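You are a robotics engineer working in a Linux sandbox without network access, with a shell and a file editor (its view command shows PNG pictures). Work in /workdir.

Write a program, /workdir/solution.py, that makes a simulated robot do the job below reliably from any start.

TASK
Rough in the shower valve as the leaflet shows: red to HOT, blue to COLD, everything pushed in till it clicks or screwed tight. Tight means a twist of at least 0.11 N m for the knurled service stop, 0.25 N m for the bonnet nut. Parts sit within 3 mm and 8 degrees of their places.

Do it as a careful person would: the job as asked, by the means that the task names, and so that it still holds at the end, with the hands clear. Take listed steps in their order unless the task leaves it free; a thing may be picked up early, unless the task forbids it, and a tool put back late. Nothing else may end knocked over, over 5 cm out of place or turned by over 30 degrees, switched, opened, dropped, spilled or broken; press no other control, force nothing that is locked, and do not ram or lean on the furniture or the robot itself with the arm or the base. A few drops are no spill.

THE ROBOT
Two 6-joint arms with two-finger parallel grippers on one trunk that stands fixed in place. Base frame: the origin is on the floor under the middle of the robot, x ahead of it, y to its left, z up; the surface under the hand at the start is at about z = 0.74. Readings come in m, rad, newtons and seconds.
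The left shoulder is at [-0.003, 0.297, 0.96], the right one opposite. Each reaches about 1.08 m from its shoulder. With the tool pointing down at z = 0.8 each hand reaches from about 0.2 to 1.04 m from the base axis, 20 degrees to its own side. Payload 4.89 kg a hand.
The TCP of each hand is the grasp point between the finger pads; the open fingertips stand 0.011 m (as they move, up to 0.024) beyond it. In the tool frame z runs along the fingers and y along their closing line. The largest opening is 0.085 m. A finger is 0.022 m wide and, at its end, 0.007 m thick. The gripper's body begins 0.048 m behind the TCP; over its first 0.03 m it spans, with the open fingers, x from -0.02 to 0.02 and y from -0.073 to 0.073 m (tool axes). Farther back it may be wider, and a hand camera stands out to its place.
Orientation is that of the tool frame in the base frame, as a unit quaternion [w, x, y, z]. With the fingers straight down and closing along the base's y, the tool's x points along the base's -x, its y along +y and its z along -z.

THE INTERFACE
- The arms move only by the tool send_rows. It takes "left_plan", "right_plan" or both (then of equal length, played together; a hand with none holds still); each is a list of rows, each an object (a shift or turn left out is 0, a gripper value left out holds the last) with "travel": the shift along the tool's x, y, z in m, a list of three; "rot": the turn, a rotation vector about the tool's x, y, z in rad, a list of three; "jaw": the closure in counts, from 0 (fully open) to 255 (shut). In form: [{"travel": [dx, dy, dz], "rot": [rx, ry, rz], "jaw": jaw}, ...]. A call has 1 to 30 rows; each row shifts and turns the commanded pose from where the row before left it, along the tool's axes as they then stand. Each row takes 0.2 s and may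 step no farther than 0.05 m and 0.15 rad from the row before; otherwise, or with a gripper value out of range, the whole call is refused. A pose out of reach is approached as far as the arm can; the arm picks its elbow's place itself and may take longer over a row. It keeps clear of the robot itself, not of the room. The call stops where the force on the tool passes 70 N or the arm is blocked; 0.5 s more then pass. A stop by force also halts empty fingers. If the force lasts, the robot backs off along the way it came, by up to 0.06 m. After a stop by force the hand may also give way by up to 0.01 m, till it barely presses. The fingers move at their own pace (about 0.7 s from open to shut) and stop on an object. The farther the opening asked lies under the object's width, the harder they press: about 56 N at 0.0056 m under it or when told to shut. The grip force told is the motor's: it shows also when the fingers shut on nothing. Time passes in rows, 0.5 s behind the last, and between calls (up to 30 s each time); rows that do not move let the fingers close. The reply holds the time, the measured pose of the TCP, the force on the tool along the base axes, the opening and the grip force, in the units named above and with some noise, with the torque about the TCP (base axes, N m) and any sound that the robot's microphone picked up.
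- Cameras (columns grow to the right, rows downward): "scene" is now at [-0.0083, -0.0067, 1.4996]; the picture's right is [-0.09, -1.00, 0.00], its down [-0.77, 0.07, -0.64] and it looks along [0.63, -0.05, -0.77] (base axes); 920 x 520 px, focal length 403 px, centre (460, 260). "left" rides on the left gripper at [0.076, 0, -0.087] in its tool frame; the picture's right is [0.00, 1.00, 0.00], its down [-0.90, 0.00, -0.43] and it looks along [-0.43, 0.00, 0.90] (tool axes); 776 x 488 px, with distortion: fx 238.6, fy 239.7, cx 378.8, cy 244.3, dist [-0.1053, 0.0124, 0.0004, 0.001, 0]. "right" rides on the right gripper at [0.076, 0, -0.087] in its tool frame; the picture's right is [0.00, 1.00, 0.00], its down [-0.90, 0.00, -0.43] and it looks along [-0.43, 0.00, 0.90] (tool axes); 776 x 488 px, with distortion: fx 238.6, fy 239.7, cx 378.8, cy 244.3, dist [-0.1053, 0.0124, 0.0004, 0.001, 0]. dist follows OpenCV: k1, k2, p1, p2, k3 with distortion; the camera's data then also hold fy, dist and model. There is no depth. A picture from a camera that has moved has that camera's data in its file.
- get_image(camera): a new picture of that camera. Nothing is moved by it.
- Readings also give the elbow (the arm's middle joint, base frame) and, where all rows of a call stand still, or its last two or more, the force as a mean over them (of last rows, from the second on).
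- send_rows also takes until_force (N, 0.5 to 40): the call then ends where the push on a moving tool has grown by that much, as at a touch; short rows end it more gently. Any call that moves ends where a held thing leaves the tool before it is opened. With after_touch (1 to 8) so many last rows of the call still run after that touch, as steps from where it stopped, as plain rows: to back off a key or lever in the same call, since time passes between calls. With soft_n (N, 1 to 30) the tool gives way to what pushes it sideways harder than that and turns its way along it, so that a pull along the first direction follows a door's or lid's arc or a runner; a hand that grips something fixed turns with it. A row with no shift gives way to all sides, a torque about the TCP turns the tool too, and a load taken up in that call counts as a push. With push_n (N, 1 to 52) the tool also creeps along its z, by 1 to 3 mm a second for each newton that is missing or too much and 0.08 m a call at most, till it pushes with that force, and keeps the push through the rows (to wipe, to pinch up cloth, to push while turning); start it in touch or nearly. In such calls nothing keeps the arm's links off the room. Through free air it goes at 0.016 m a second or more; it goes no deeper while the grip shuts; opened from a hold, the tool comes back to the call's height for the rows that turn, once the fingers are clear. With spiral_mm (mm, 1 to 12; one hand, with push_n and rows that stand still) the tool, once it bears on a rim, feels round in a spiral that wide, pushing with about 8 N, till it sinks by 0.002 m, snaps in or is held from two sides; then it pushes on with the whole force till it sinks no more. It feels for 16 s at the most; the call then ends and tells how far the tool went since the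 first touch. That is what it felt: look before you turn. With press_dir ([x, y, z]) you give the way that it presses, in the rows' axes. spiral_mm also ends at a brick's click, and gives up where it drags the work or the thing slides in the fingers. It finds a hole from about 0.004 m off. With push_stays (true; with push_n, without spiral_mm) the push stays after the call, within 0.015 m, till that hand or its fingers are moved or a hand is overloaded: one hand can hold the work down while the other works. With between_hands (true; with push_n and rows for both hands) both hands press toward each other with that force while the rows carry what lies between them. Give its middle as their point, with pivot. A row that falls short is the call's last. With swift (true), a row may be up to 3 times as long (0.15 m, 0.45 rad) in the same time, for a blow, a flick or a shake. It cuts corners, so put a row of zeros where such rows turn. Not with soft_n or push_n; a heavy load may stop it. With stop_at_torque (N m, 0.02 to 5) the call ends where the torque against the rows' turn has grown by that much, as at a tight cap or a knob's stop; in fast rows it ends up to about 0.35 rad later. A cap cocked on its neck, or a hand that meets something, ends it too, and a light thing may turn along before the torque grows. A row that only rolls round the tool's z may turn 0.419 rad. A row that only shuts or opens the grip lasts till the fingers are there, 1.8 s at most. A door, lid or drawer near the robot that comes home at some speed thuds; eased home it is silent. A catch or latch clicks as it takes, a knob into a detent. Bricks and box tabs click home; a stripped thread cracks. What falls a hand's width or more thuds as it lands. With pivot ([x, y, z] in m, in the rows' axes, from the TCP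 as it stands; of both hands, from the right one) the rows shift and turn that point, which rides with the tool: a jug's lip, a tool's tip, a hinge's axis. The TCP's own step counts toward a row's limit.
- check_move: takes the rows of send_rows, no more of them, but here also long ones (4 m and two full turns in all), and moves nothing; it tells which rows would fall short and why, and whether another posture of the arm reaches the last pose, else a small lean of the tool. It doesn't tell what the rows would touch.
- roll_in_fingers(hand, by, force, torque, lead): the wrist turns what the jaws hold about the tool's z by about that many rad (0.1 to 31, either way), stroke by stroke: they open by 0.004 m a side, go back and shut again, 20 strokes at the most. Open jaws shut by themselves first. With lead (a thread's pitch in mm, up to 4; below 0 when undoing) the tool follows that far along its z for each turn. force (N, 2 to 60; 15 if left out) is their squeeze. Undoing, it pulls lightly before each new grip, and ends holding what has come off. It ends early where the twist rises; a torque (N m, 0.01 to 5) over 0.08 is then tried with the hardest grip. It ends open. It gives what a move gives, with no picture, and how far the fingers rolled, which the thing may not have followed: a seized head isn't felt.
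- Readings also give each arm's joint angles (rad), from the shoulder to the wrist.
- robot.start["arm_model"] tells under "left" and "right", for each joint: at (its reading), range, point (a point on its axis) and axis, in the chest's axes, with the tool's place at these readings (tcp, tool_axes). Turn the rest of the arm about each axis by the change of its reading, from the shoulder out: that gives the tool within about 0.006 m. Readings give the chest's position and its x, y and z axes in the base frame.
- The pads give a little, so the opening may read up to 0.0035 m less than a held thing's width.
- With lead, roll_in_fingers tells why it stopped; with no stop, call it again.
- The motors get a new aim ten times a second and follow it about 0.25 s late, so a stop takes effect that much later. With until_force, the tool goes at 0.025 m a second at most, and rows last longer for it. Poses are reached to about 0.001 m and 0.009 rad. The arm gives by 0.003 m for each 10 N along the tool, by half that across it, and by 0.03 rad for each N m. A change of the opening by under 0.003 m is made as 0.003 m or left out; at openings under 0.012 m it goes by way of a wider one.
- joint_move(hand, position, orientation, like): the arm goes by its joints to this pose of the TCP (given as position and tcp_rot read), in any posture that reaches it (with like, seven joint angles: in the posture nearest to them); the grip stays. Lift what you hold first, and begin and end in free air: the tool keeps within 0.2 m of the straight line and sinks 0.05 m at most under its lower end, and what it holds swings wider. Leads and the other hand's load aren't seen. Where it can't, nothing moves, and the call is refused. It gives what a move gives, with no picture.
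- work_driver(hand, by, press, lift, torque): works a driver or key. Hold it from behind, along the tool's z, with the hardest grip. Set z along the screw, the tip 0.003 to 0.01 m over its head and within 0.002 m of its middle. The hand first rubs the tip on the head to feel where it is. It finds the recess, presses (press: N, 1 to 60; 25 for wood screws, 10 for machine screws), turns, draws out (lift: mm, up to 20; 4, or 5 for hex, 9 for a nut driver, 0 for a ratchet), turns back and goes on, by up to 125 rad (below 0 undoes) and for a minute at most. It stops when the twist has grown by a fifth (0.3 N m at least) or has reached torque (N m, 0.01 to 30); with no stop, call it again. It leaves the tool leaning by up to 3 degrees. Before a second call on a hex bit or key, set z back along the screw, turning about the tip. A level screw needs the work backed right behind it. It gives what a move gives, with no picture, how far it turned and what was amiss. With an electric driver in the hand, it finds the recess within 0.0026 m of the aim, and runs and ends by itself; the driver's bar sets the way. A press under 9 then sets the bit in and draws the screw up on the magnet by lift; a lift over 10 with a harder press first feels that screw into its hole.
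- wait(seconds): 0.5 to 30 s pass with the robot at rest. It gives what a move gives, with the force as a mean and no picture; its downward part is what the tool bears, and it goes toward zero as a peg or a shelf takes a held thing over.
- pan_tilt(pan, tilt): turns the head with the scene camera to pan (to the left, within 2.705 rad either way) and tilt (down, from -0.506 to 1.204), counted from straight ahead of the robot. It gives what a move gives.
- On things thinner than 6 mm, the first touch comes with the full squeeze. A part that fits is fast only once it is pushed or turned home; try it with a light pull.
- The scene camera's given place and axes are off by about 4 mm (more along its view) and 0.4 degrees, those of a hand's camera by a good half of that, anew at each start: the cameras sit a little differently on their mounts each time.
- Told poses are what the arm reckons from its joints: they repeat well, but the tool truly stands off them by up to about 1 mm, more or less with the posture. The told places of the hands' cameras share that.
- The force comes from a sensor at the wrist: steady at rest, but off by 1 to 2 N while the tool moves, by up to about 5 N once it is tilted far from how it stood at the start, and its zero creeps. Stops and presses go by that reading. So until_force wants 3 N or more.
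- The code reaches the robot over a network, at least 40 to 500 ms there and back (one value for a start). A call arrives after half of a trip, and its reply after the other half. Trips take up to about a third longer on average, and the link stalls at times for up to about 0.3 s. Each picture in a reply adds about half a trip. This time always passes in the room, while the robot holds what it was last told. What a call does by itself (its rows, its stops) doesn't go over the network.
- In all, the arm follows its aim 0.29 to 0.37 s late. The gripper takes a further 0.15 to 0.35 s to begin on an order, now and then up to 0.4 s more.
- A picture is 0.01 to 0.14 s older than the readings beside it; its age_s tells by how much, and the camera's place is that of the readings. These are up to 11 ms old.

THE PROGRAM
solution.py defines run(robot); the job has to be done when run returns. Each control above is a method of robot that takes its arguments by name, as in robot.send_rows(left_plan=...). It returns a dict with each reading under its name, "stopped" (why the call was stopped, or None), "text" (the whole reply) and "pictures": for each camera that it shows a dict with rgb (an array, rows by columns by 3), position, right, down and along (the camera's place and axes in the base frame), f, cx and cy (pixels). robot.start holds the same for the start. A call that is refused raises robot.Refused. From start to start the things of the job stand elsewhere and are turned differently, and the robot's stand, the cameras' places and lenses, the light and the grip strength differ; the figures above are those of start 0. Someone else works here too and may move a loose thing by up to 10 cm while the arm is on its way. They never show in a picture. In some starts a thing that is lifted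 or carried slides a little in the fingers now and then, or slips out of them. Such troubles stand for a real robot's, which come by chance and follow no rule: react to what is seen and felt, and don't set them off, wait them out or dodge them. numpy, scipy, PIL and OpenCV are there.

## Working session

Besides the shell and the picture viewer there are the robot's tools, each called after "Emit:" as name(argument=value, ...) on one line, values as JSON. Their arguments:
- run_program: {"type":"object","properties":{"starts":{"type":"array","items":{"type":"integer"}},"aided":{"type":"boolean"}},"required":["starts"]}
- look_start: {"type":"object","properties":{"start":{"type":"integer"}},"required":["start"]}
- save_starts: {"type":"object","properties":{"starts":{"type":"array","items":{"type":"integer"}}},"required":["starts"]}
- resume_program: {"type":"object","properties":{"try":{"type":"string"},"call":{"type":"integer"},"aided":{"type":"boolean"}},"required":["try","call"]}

Start 0 reads:
time_s: 0.0
left_position: [0.5607, 0.0128, 1.0613]
left_tcp_rot: [0.0, -0.001, 1.0, -0.001]
left_contact_force: [0.0, 0.0, 0.0]
left_moment: [0.0, 0.0, 0.0]
left_gripper_width: 0.0853
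left_grasp_force: 0.1
left_joint angles: [0.473, 0.344, 0.0, 1.374, 1.717, 1.571, 0.475]
left_elbow: [0.184, 0.3491, 1.36]
right_position: [0.4965, -0.4737, 1.0723]
right_tcp_rot: [-0.001, 0.0, 1.0, 0.0]
right_contact_force: [0.0, 0.0, 0.0]
right_moment: [0.0, 0.0, 0.0]
right_gripper_width: 0.0853
right_grasp_force: 0.0
right_joint angles: [-0.433, -0.159, 0.0, 1.897, 1.737, 1.571, -0.433]
right_elbow: [0.002, -0.3851, 1.3801]
chest position: [-0.0001, -0.0001, 0.9599]
chest axes: [[1.0, 0.0002, 0.0], [-0.0002, 1.0, 0.0], [0.0, 0.0, 1.0]]
head pan, tilt: [-0.086, 0.881]
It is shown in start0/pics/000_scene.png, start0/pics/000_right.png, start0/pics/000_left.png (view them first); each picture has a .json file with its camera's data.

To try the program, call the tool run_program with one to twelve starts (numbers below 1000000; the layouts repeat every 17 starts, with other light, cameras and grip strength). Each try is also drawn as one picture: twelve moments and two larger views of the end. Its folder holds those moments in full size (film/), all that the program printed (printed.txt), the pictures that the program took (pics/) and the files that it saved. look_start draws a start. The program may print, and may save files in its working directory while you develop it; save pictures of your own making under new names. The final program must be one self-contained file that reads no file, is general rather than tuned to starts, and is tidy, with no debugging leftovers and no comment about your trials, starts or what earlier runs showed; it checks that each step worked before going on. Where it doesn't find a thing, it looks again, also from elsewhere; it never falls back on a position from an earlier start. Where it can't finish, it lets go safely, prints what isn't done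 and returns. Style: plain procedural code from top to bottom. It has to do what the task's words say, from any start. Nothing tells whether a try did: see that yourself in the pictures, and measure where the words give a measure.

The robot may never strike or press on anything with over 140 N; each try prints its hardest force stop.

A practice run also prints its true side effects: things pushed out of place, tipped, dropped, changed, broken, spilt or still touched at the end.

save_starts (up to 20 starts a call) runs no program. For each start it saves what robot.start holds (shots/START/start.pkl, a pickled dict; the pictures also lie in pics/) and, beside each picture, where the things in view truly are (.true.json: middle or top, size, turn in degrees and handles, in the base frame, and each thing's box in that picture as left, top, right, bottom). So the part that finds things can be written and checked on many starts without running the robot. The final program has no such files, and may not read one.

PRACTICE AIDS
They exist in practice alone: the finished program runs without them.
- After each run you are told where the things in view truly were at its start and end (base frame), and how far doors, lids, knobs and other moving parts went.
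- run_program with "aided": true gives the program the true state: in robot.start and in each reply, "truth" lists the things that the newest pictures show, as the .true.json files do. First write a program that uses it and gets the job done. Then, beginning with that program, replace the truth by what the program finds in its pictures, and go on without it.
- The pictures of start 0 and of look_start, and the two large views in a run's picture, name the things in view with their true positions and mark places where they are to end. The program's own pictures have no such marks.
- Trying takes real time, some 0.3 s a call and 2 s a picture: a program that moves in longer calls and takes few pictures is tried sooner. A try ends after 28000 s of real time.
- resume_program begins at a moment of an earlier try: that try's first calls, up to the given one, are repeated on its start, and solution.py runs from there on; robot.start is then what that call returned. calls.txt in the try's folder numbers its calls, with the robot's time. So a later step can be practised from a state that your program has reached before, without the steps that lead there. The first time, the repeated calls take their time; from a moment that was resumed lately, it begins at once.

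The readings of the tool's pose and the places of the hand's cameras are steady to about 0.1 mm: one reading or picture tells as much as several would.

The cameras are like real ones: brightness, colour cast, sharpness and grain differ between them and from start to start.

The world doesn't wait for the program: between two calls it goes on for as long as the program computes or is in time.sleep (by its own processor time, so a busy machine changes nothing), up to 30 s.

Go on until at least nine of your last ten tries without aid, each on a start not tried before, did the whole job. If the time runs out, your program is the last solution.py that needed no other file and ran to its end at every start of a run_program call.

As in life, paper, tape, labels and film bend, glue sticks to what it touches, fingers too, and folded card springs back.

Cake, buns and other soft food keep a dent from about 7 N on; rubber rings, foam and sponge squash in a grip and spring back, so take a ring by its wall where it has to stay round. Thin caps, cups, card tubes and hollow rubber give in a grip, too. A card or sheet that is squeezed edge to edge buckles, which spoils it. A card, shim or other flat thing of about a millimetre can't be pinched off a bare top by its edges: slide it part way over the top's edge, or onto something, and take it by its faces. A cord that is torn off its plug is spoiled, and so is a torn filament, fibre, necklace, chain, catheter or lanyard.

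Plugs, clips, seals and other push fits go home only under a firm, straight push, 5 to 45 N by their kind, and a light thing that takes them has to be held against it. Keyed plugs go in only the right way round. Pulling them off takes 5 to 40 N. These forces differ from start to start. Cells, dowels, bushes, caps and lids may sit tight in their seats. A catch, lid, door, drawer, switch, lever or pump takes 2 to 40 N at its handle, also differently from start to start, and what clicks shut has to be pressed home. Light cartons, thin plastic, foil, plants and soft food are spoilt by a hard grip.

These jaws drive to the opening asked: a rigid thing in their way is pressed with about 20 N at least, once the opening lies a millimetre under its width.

```bash
cd /workdir; ls -laR . | head -50; cat start0/pics/*.json
```

```text
.:
total 16
drwxr-xr-x  4 agent agent 4096 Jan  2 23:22 .
drwxr-xr-x 22 root  root  4096 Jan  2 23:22 ..
drwxr-xr-x  2 agent agent 4096 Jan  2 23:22 pics
drwxr-xr-x  3 agent agent 4096 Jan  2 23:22 start0

./pics:
total 8
drwxr-xr-x 2 agent agent 4096 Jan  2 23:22 .
drwxr-xr-x 4 agent agent 4096 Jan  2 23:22 ..

./start0:
total 12
drwxr-xr-x 3 agent agent 4096 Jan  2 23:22 .
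drwxr-xr-x 4 agent agent 4096 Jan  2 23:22 ..
drwxr-xr-x 2 agent agent 4096 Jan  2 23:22 pics

./start0/pics:
total 1804
drwxr-xr-x 2 agent agent   4096 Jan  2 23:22 .
drwxr-xr-x 3 agent agent   4096 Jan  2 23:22 ..
-rw-r--r-- 1 agent agent    273 Jan  1  1970 000_left.json
-rw-r--r-- 1 agent agent 484939 Jan  1  1970 000_left.png
-rw-r--r-- 1 agent agent    273 Jan  1  1970 000_right.json
-rw-r--r-- 1 agent agent 562777 Jan  1  1970 000_right.png
-rw-r--r-- 1 agent agent    201 Jan  1  1970 000_scene.json
-rw-r--r-- 1 agent agent 771890 Jan  1  1970 000_scene.png
{"position": [0.4845, 0.014, 1.1473], "right": [-0.0006, 1.0, -0.0031], "down": [0.9028, 0.0019, 0.4301], "along": [0.4301, -0.0025, -0.9028], "f": 238.6, "cx": 378.8, "cy": 244.3, "fy": 239.7, "dist": [-0.1053, 0.0124, 0.0004, 0.001, 0], "model": "radial", "age_s": 0.029}{"position": [0.4216, -0.4731, 1.1597], "right": [0.0004, 1.0, -0.0011], "down": [0.9037, 0.0001, 0.4282], "along": [0.4282, -0.001, -0.9037], "f": 238.6, "cx": 378.8, "cy": 244.3, "fy": 239.7, "dist": [-0.1053, 0.0124, 0.0004, 0.001, 0], "model": "radial", "age_s": 0.033}{"position": [-0.0083, -0.0067, 1.4996], "right": [-0.0859, -0.9963, 0.0], "down": [-0.7689, 0.0663, -0.6359], "along": [0.6336, -0.0546, -0.7717], "f": 403.1, "cx": 460.0, "cy": 260.0, "age_s": 0.045}
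```

View /workdir/start0/pics/000_scene.png

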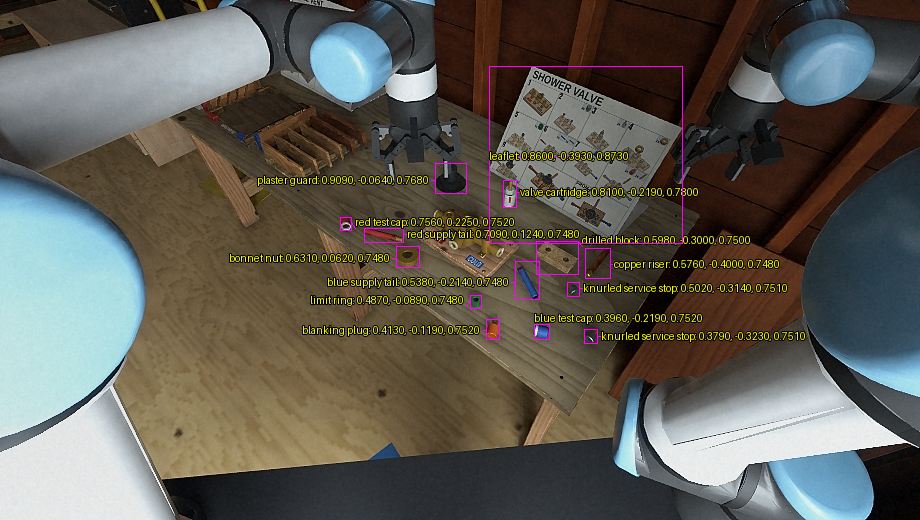

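View /workdir/start0/pics/000_right.png

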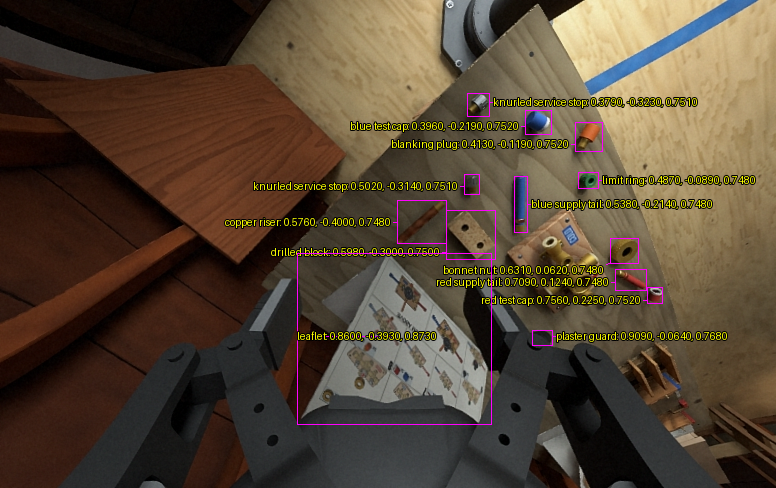

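View /workdir/start0/pics/000_left.png

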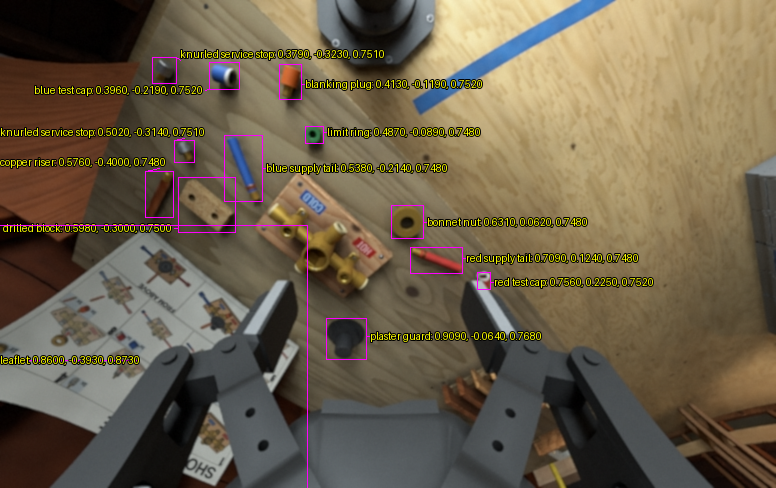

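Emit:
save_starts(starts=[0,1,2,3,4,5,6,7,8,9,10,11,12,13,14,15,16])

```text
shots/0: start.pkl, pics/000_scene.true.json, pics/000_right.true.json, pics/000_left.true.json
shots/1: start.pkl, pics/000_scene.true.json, pics/000_right.true.json, pics/000_left.true.json
shots/2: start.pkl, pics/000_scene.true.json, pics/000_right.true.json, pics/000_left.true.json
shots/3: start.pkl, pics/000_scene.true.json, pics/000_right.true.json, pics/000_left.true.json
shots/4: start.pkl, pics/000_scene.true.json, pics/000_right.true.json, pics/000_left.true.json
shots/5: start.pkl, pics/000_scene.true.json, pics/000_right.true.json, pics/000_left.true.json
shots/6: start.pkl, pics/000_scene.true.json, pics/000_right.true.json, pics/000_left.true.json
shots/7: start.pkl, pics/000_scene.true.json, pics/000_right.true.json, pics/000_left.true.json
shots/8: start.pkl, pics/000_scene.true.json, pics/000_right.true.json, pics/000_left.true.json
shots/9: start.pkl, pics/000_scene.true.json, pics/000_right.true.json, pics/000_left.true.json
shots/10: start.pkl, pics/000_scene.true.json, pics/000_right.true.json, pics/000_left.true.json
shots/11: start.pkl, pics/000_scene.true.json, pics/000_right.true.json, pics/000_left.true.json
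shots/12: start.pkl, pics/000_scene.true.json, pics/000_right.true.json, pics/000_left.true.json
shots/13: start.pkl, pics/000_scene.true.json, pics/000_right.true.json, pics/000_left.true.json
shots/14: start.pkl, pics/000_scene.true.json, pics/000_right.true.json, pics/000_left.true.json
shots/15: start.pkl, pics/000_scene.true.json, pics/000_right.true.json, pics/000_left.true.json
shots/16: start.pkl, pics/000_scene.true.json, pics/000_right.true.json, pics/000_left.true.json
```

```bash
cd /workdir; nproc; free -g; python3 -c "import cv2,scipy,numpy,sys;print(cv2.__version__,scipy.__version__,numpy.__version__,sys.version)"; pip list 2>/dev/null; which gcc g++ cc
```

```text
2
               total        used        free      shared  buff/cache   available
Mem:               3           0           3           0           0           3
Swap:              0           0           0
4.12.0 1.16.1 2.3.5 3.13.15 (main, Aug  5 2026, 12:25:43) [GCC 15.3.0]which: no gcc in (/usr/local/sbin:/usr/local/bin:/usr/sbin:/usr/bin:/sbin:/bin)
which: no g++ in (/usr/local/sbin:/usr/local/bin:/usr/sbin:/usr/bin:/sbin:/bin)
which: no cc in (/usr/local/sbin:/usr/local/bin:/usr/sbin:/usr/bin:/sbin:/bin)
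```

```bash
cd /workdir; ls shots/0 shots/0/pics; cat shots/0/pics/000_scene.true.json; echo; python3 -c "
import pickle
d=pickle.load(open('shots/0/start.pkl','rb'))
for k,v in d.items():
    if k!='pictures': print(k,':',v)
for k,v in d['pictures'].items(): print(k,{a:(b if a!='rgb' else b.shape) for a,b in v.items()})
"; python3 -c "help('modules')" | tr -s ' \n' ' ' | head -c 5000
```

```text
shots/0:
pics
start.pkl

shots/0/pics:
000_left.json
000_left.png
000_left.true.json
000_right.json
000_right.png
000_right.true.json
000_scene.json
000_scene.png
000_scene.true.json
{"time_s": 0.0, "things": [{"name": "valve cartridge", "centre": [0.81, -0.219, 0.78], "size": [0.036, 0.032, 0.08], "yaw": -3.0, "tilt": 0, "foot_top_z": [0.74, 0.82], "box": [503, 180, 516, 207]}, {"name": "red supply tail", "centre": [0.709, 0.124, 0.748], "size": [0.015, 0.015, 0.106], "yaw": 157.0, "tilt": 90, "foot_top_z": [0.74, 0.755], "box": [364, 228, 403, 242]}, {"name": "red test cap", "centre": [0.756, 0.225, 0.752], "size": [0.024, 0.024, 0.028], "yaw": 102.0, "tilt": 90, "foot_top_z": [0.74, 0.764], "box": [340, 217, 351, 230]}, {"name": "knurled service stop", "centre": [0.379, -0.323, 0.751], "size": [0.021, 0.021, 0.029], "yaw": -46.0, "tilt": 90, "foot_top_z": [0.74, 0.761], "box": [584, 329, 597, 343]}, {"name": "blue supply tail", "centre": [0.538, -0.214, 0.748], "size": [0.015, 0.015, 0.106], "yaw": -77.0, "tilt": 90, "foot_top_z": [0.74, 0.755], "box": [515, 261, 539, 299]}, {"name": "blue test cap", "centre": [0.396, -0.219, 0.752], "size": [0.024, 0.024, 0.028], "yaw": -21.0, "tilt": 90, "foot_top_z": [0.74, 0.764], "box": [534, 324, 549, 339]}, {"name": "knurled service stop", "centre": [0.502, -0.314, 0.751], "size": [0.021, 0.021, 0.029], "yaw": 16.0, "tilt": 90, "foot_top_z":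 [0.74, 0.761], "box": [567, 282, 579, 296]}, {"name": "copper riser", "centre": [0.576, -0.4, 0.748], "size": [0.016, 0.016, 0.113], "yaw": 45.0, "tilt": 90, "foot_top_z": [0.74, 0.756], "box": [585, 248, 610, 278]}, {"name": "blanking plug", "centre": [0.413, -0.119, 0.752], "size": [0.023, 0.023, 0.04], "yaw": -111.0, "tilt": 90, "foot_top_z": [0.74, 0.763], "box": [486, 319, 499, 339]}, {"name": "bonnet nut", "centre": [0.631, 0.062, 0.748], "size": [0.053, 0.053, 0.017], "yaw": -56.0, "tilt": 0, "foot_top_z": [0.74, 0.757], "box": [396, 246, 419, 267]}, {"name": "limit ring", "centre": [0.487, -0.089, 0.748], "size": [0.023, 0.023, 0.016], "yaw": -177.0, "tilt": 0, "foot_top_z": [0.74, 0.756], "box": [470, 295, 481, 308]}, {"name": "plaster guard", "centre": [0.909, -0.064, 0.768], "size": [0.088, 0.088, 0.057], "yaw": 120.0, "tilt": 0, "foot_top_z": [0.74, 0.797], "box": [435, 163, 466, 193]}, {"name": "drilled block", "centre": [0.598, -0.3, 0.75], "size": [0.09, 0.044, 0.02], "yaw": -135.0, "tilt": 0, "foot_top_z": [0.74, 0.76], "box": [536, 241, 578, 274]}, {"name": "leaflet", "centre": [0.86, -0.393, 0.873], "size": [0.42, 0.193, 0.265], "yaw": -139.0, "tilt": 0, "foot_top_z": [0.74, 1.005], "box": [489, 66, 682, 243]}]}
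stopped : None
text : time_s: 0.0
left_position: [0.5607, 0.0128, 1.0613]
left_tcp_rot: [0.0, -0.001, 1.0, -0.001]
left_contact_force: [0.0, 0.0, 0.0]
left_moment: [0.0, 0.0, 0.0]
left_gripper_width: 0.0853
left_grasp_force: 0.1
left_joint angles: [0.473, 0.344, 0.0, 1.374, 1.717, 1.571, 0.475]
left_elbow: [0.184, 0.3491, 1.36]
right_position: [0.4965, -0.4737, 1.0723]
right_tcp_rot: [-0.001, 0.0, 1.0, 0.0]
right_contact_force: [0.0, 0.0, 0.0]
right_moment: [0.0, 0.0, 0.0]
right_gripper_width: 0.0853
right_grasp_force: 0.0
right_joint angles: [-0.433, -0.159, 0.0, 1.897, 1.737, 1.571, -0.433]
right_elbow: [0.002, -0.3851, 1.3801]
chest position: [-0.0001, -0.0001, 0.9599]
chest axes: [[1.0, 0.0002, 0.0], [-0.0002, 1.0, 0.0], [0.0, 0.0, 1.0]]
head pan, tilt: [-0.086, 0.881]
time_s : 0.0
left_position : [0.5607, 0.0128, 1.0613]
left_tcp_rot : [0.0, -0.001, 1.0, -0.001]
left_contact_force : [0.0, 0.0, 0.0]
left_moment : [0.0, 0.0, 0.0]
left_gripper_width : 0.0853
left_grasp_force : 0.1
left_joint angles : [0.473, 0.344, 0.0, 1.374, 1.717, 1.571, 0.475]
left_elbow : [0.184, 0.3491, 1.36]
right_position : [0.4965, -0.4737, 1.0723]
right_tcp_rot : [-0.001, 0.0, 1.0, 0.0]
right_contact_force : [0.0, 0.0, 0.0]
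right_moment : [0.0, 0.0, 0.0]
right_gripper_width : 0.0853
right_grasp_force : 0.0
right_joint angles : [-0.433, -0.159, 0.0, 1.897, 1.737, 1.571, -0.433]
right_elbow : [0.002, -0.3851, 1.3801]
chest position : [-0.0001, -0.0001, 0.9599]
chest axes : [[1.0, 0.0002, 0.0], [-0.0002, 1.0, 0.0], [0.0, 0.0, 1.0]]
head pan, tilt : [-0.086, 0.881]
arm_model : {'left': {'at': [0.47351, 0.34348, 0.0, 1.37288, 1.71758, 1.56992, 0.47456], 'range': [[-2.96706, 2.96706], [-1.65806, 1.95477], [0.0, 0.0], [0.03491, 2.86234], [-1.15192, 4.76475], [-2.96706, 2.96706], [-3.05433, 3.05433]], 'point': [[0.06, 0.42, 0.0], [-0.0029, 0.2972, 0.0], [-0.0029, 0.2972, 0.0], [0.1842, 0.3485, 0.4002], [0.5294, 0.1717, 0.3433], [0.4715, 0.0586, 0.3433], [0.5606, 0.0129, 0.2434]], 'axis': [[0.0, 0.0, -1.0], [0.456, 0.89, 0.0], [0.0, 0.0, 0.0], [0.456, 0.89, 0.0], [-0.456, -0.89, 0.0], [0.89, -0.456, 0.0012], [-0.0007, 0.0013, 1.0]], 'slides': [False, False, False, False, False, False, False], 'tcp': [0.5607, 0.0127, 0.1014], 'tool_axes': [[-1.0, -0.0011, -0.0007], [-0.0011, 1.0, -0.0013], [0.0007, -0.0013, -1.0]]}, 'right': {'at': [-0.43214, -0.159, 0.0, 1.897, 1.73608, 1.57062, -0.43214], 'range': [[-2.96706, 2.96706], [-1.65806, 1.95477], [0.0, 0.0], [0.03491, 2.86234], [-1.15192, 4.76475], [-2.96706, 2.96706], [-3.05433, 3.05433]], 'point': [[0.06, -0.42, 0.0], [0.1178, -0.2947, 0.0], [0.1178, -0.2947, 0.0], [0.0018, -0.3855, 0.4196], [0.3528, -0.5473, 0.3544], [0.406, -0.432, 0.3544], [0.4967, -0.4738, 0.2542]], 'axis': [[0.0, 0.0, 1.0], [0.4188, 0.9081, 0.0], [0.0, 0.0, 0.0], [0.4188, 0.9081, 0.0], [-0.4188, -0.9081, 0.0], [-0.9081, 0.4188, 0.0018], [-0.0016, 0.0008, -1.0]], 'slides': [False, False, False, False, False, False, False], 'tcp': [0.4964, -0.4737, 0.1122], 'tool_axes': [[-1.0, 0.0,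 0.0016], [0.0, 1.0, 0.0008], [-0.0016, 0.0008, -1.0]]}}
scene {'position': array([-0.0083, -0.0067,  1.4996]), 'right': array([-0.0859, -0.9963,  0.    ]), 'down': array([-0.7689,  0.0663, -0.6359]), 'along': array([ 0.6336, -0.0546, -0.7717]), 'f': 403.1, 'cx': 460.0, 'cy': 260.0, 'age_s': 0.045, 'rgb': (520, 920, 3)}
right {'position': array([ 0.4216, -0.4731,  1.1597]), 'right': array([ 4.0e-04,  1.0e+00, -1.1e-03]), 'down': array([9.037e-01, 1.000e-04, 4.282e-01]), 'along': array([ 0.4282, -0.001 , -0.9037]), 'f': 238.6, 'cx': 378.8, 'cy': 244.3, 'fy': 239.7, 'dist': array([-0.1053,  0.0124,  0.0004,  0.001 ,  0.    ]), 'model': 'radial', 'age_s': 0.033, 'rgb': (488, 776, 3)}
left {'position': array([0.4845, 0.014 , 1.1473]), 'right': array([-6.0e-04,  1.0e+00, -3.1e-03]), 'down': array([0.9028, 0.0019, 0.4301]), 'along': array([ 0.4301, -0.0025, -0.9028]), 'f': 238.6, 'cx': 378.8, 'cy': 244.3, 'fy': 239.7, 'dist': array([-0.1053,  0.0124,  0.0004,  0.001 ,  0.    ]), 'model': 'radial', 'age_s': 0.029, 'rgb': (488, 776, 3)}
 Please wait a moment while I gather a list of all available modules... OpenGL _stat fcntl readline PIL _statistics filecmp reprlib __future__ _string fileinput resource __hello__ _strptime fnmatch rlcompleter __phello__ _struct fractions robot_link _abc _suggestions fsspec runpy _aix_support _symtable ftplib sched _android_support _sysconfig functools scipy _apple_support _sysconfigdata__linux_x86_64-linux-gnu gc secrets _ast _testbuffer genericpath select _asyncio _testcapi getopt selectors _bisect _testclinic getpass shelve _blake2 _testclinic_limited gettext shlex _bz2 _testexternalinspection glfw shutil _codecs _testimportmultiple glob signal _codecs_cn _testinternalcapi graphlib site _codecs_hk _testlimitedcapi grp smtplib _codecs_iso2022 _testmultiphase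 gzip socket _codecs_jp _testsinglephase hashlib socketserver _codecs_kr _thread heapq sqlite3 _codecs_tw _threading_local hmac sre_compile _collections _tokenize html sre_constants _collections_abc _tracemalloc http sre_parse _colorize _typing idlelib ssl _compat_pickle _uuid imaplib stat _compression _warnings importlib statistics _contextvars _weakref importlib_resources string _csv _weakrefset inspect stringprep _ctypes _xxtestfuzz io struct _ctypes_test _zoneinfo ipaddress subprocess _curses abc itertools symtable _curses_panel absl json sys _datetime antigravity keyword sysconfig _dbm argparse linecache syslog _decimal array locale tabnanny _elementtree ast logging tarfile _functools asyncio lzma tempfile _gdbm atexit mailbox termios _hashlib base64 marshal test _heapq bdb math textwrap _imp binascii mimetypes this _interpchannels bisect mmap threading _interpqueues builtins modulefinder time _interpreters bz2 mujoco timeit _io cProfile multiprocessing tkinter _ios_support calendar netrc token _json cmath ntpath tokenize _locale cmd nturl2path tomllib _lsprof code numbers trace _lzma codecs numpy traceback _markupbase codeop opcode tracemalloc _md5 collections operator tty _multibytecodec colorsys optparse turtle _multiprocessing compileall os turtledemo _opcode concurrent pathlib types _opcode_metadata configparser pdb typing _operator contextlib pickle typing_extensions _osx_support contextvars pickletools unicodedata _pickle copy pkgutil unittest _posixshmem copyreg platform urllib _posixsubprocess csv plistlib uuid _py_abc ctypes poplib venv _pydatetime curses posix warnings _pydecimal cv2 posixpath wave _pyio dataclasses pprint weakref _pylong datetime profile webbrowser _pyrepl dbm pstats wsgiref _queue decimal pty xml _random difflib pwd xmlrpc _sha1 dis py_compile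 xxlimited _sha2 doctest pyclbr xxlimited_35 _sha3 email pydoc xxsubtype _signal encodings pydoc_data zipapp _sitebuiltins ensurepip pyexpat zipfile _socket enum queue zipimport _sqlite3 errno quopri zipp _sre etils random zlib _ssl faulthandler re zoneinfo Enter any module name to get more help. Or, type "modules spam" to search for modules whose name or summary contain the string "spam". 
```

```bash
cd /workdir; mkdir -p w; python3 -c "
from PIL import Image
for g in range(3):
    W=Image.new('RGB',(1840,1560))
    for i in range(6):
        s=g*6+i
        if s>16: break
        W.paste(Image.open(f'shots/{s}/pics/000_scene.png'),((i%2)*920,(i//2)*520))
    W.save(f'w/scenes{g}.png')
"
```

```text
(no output)
```

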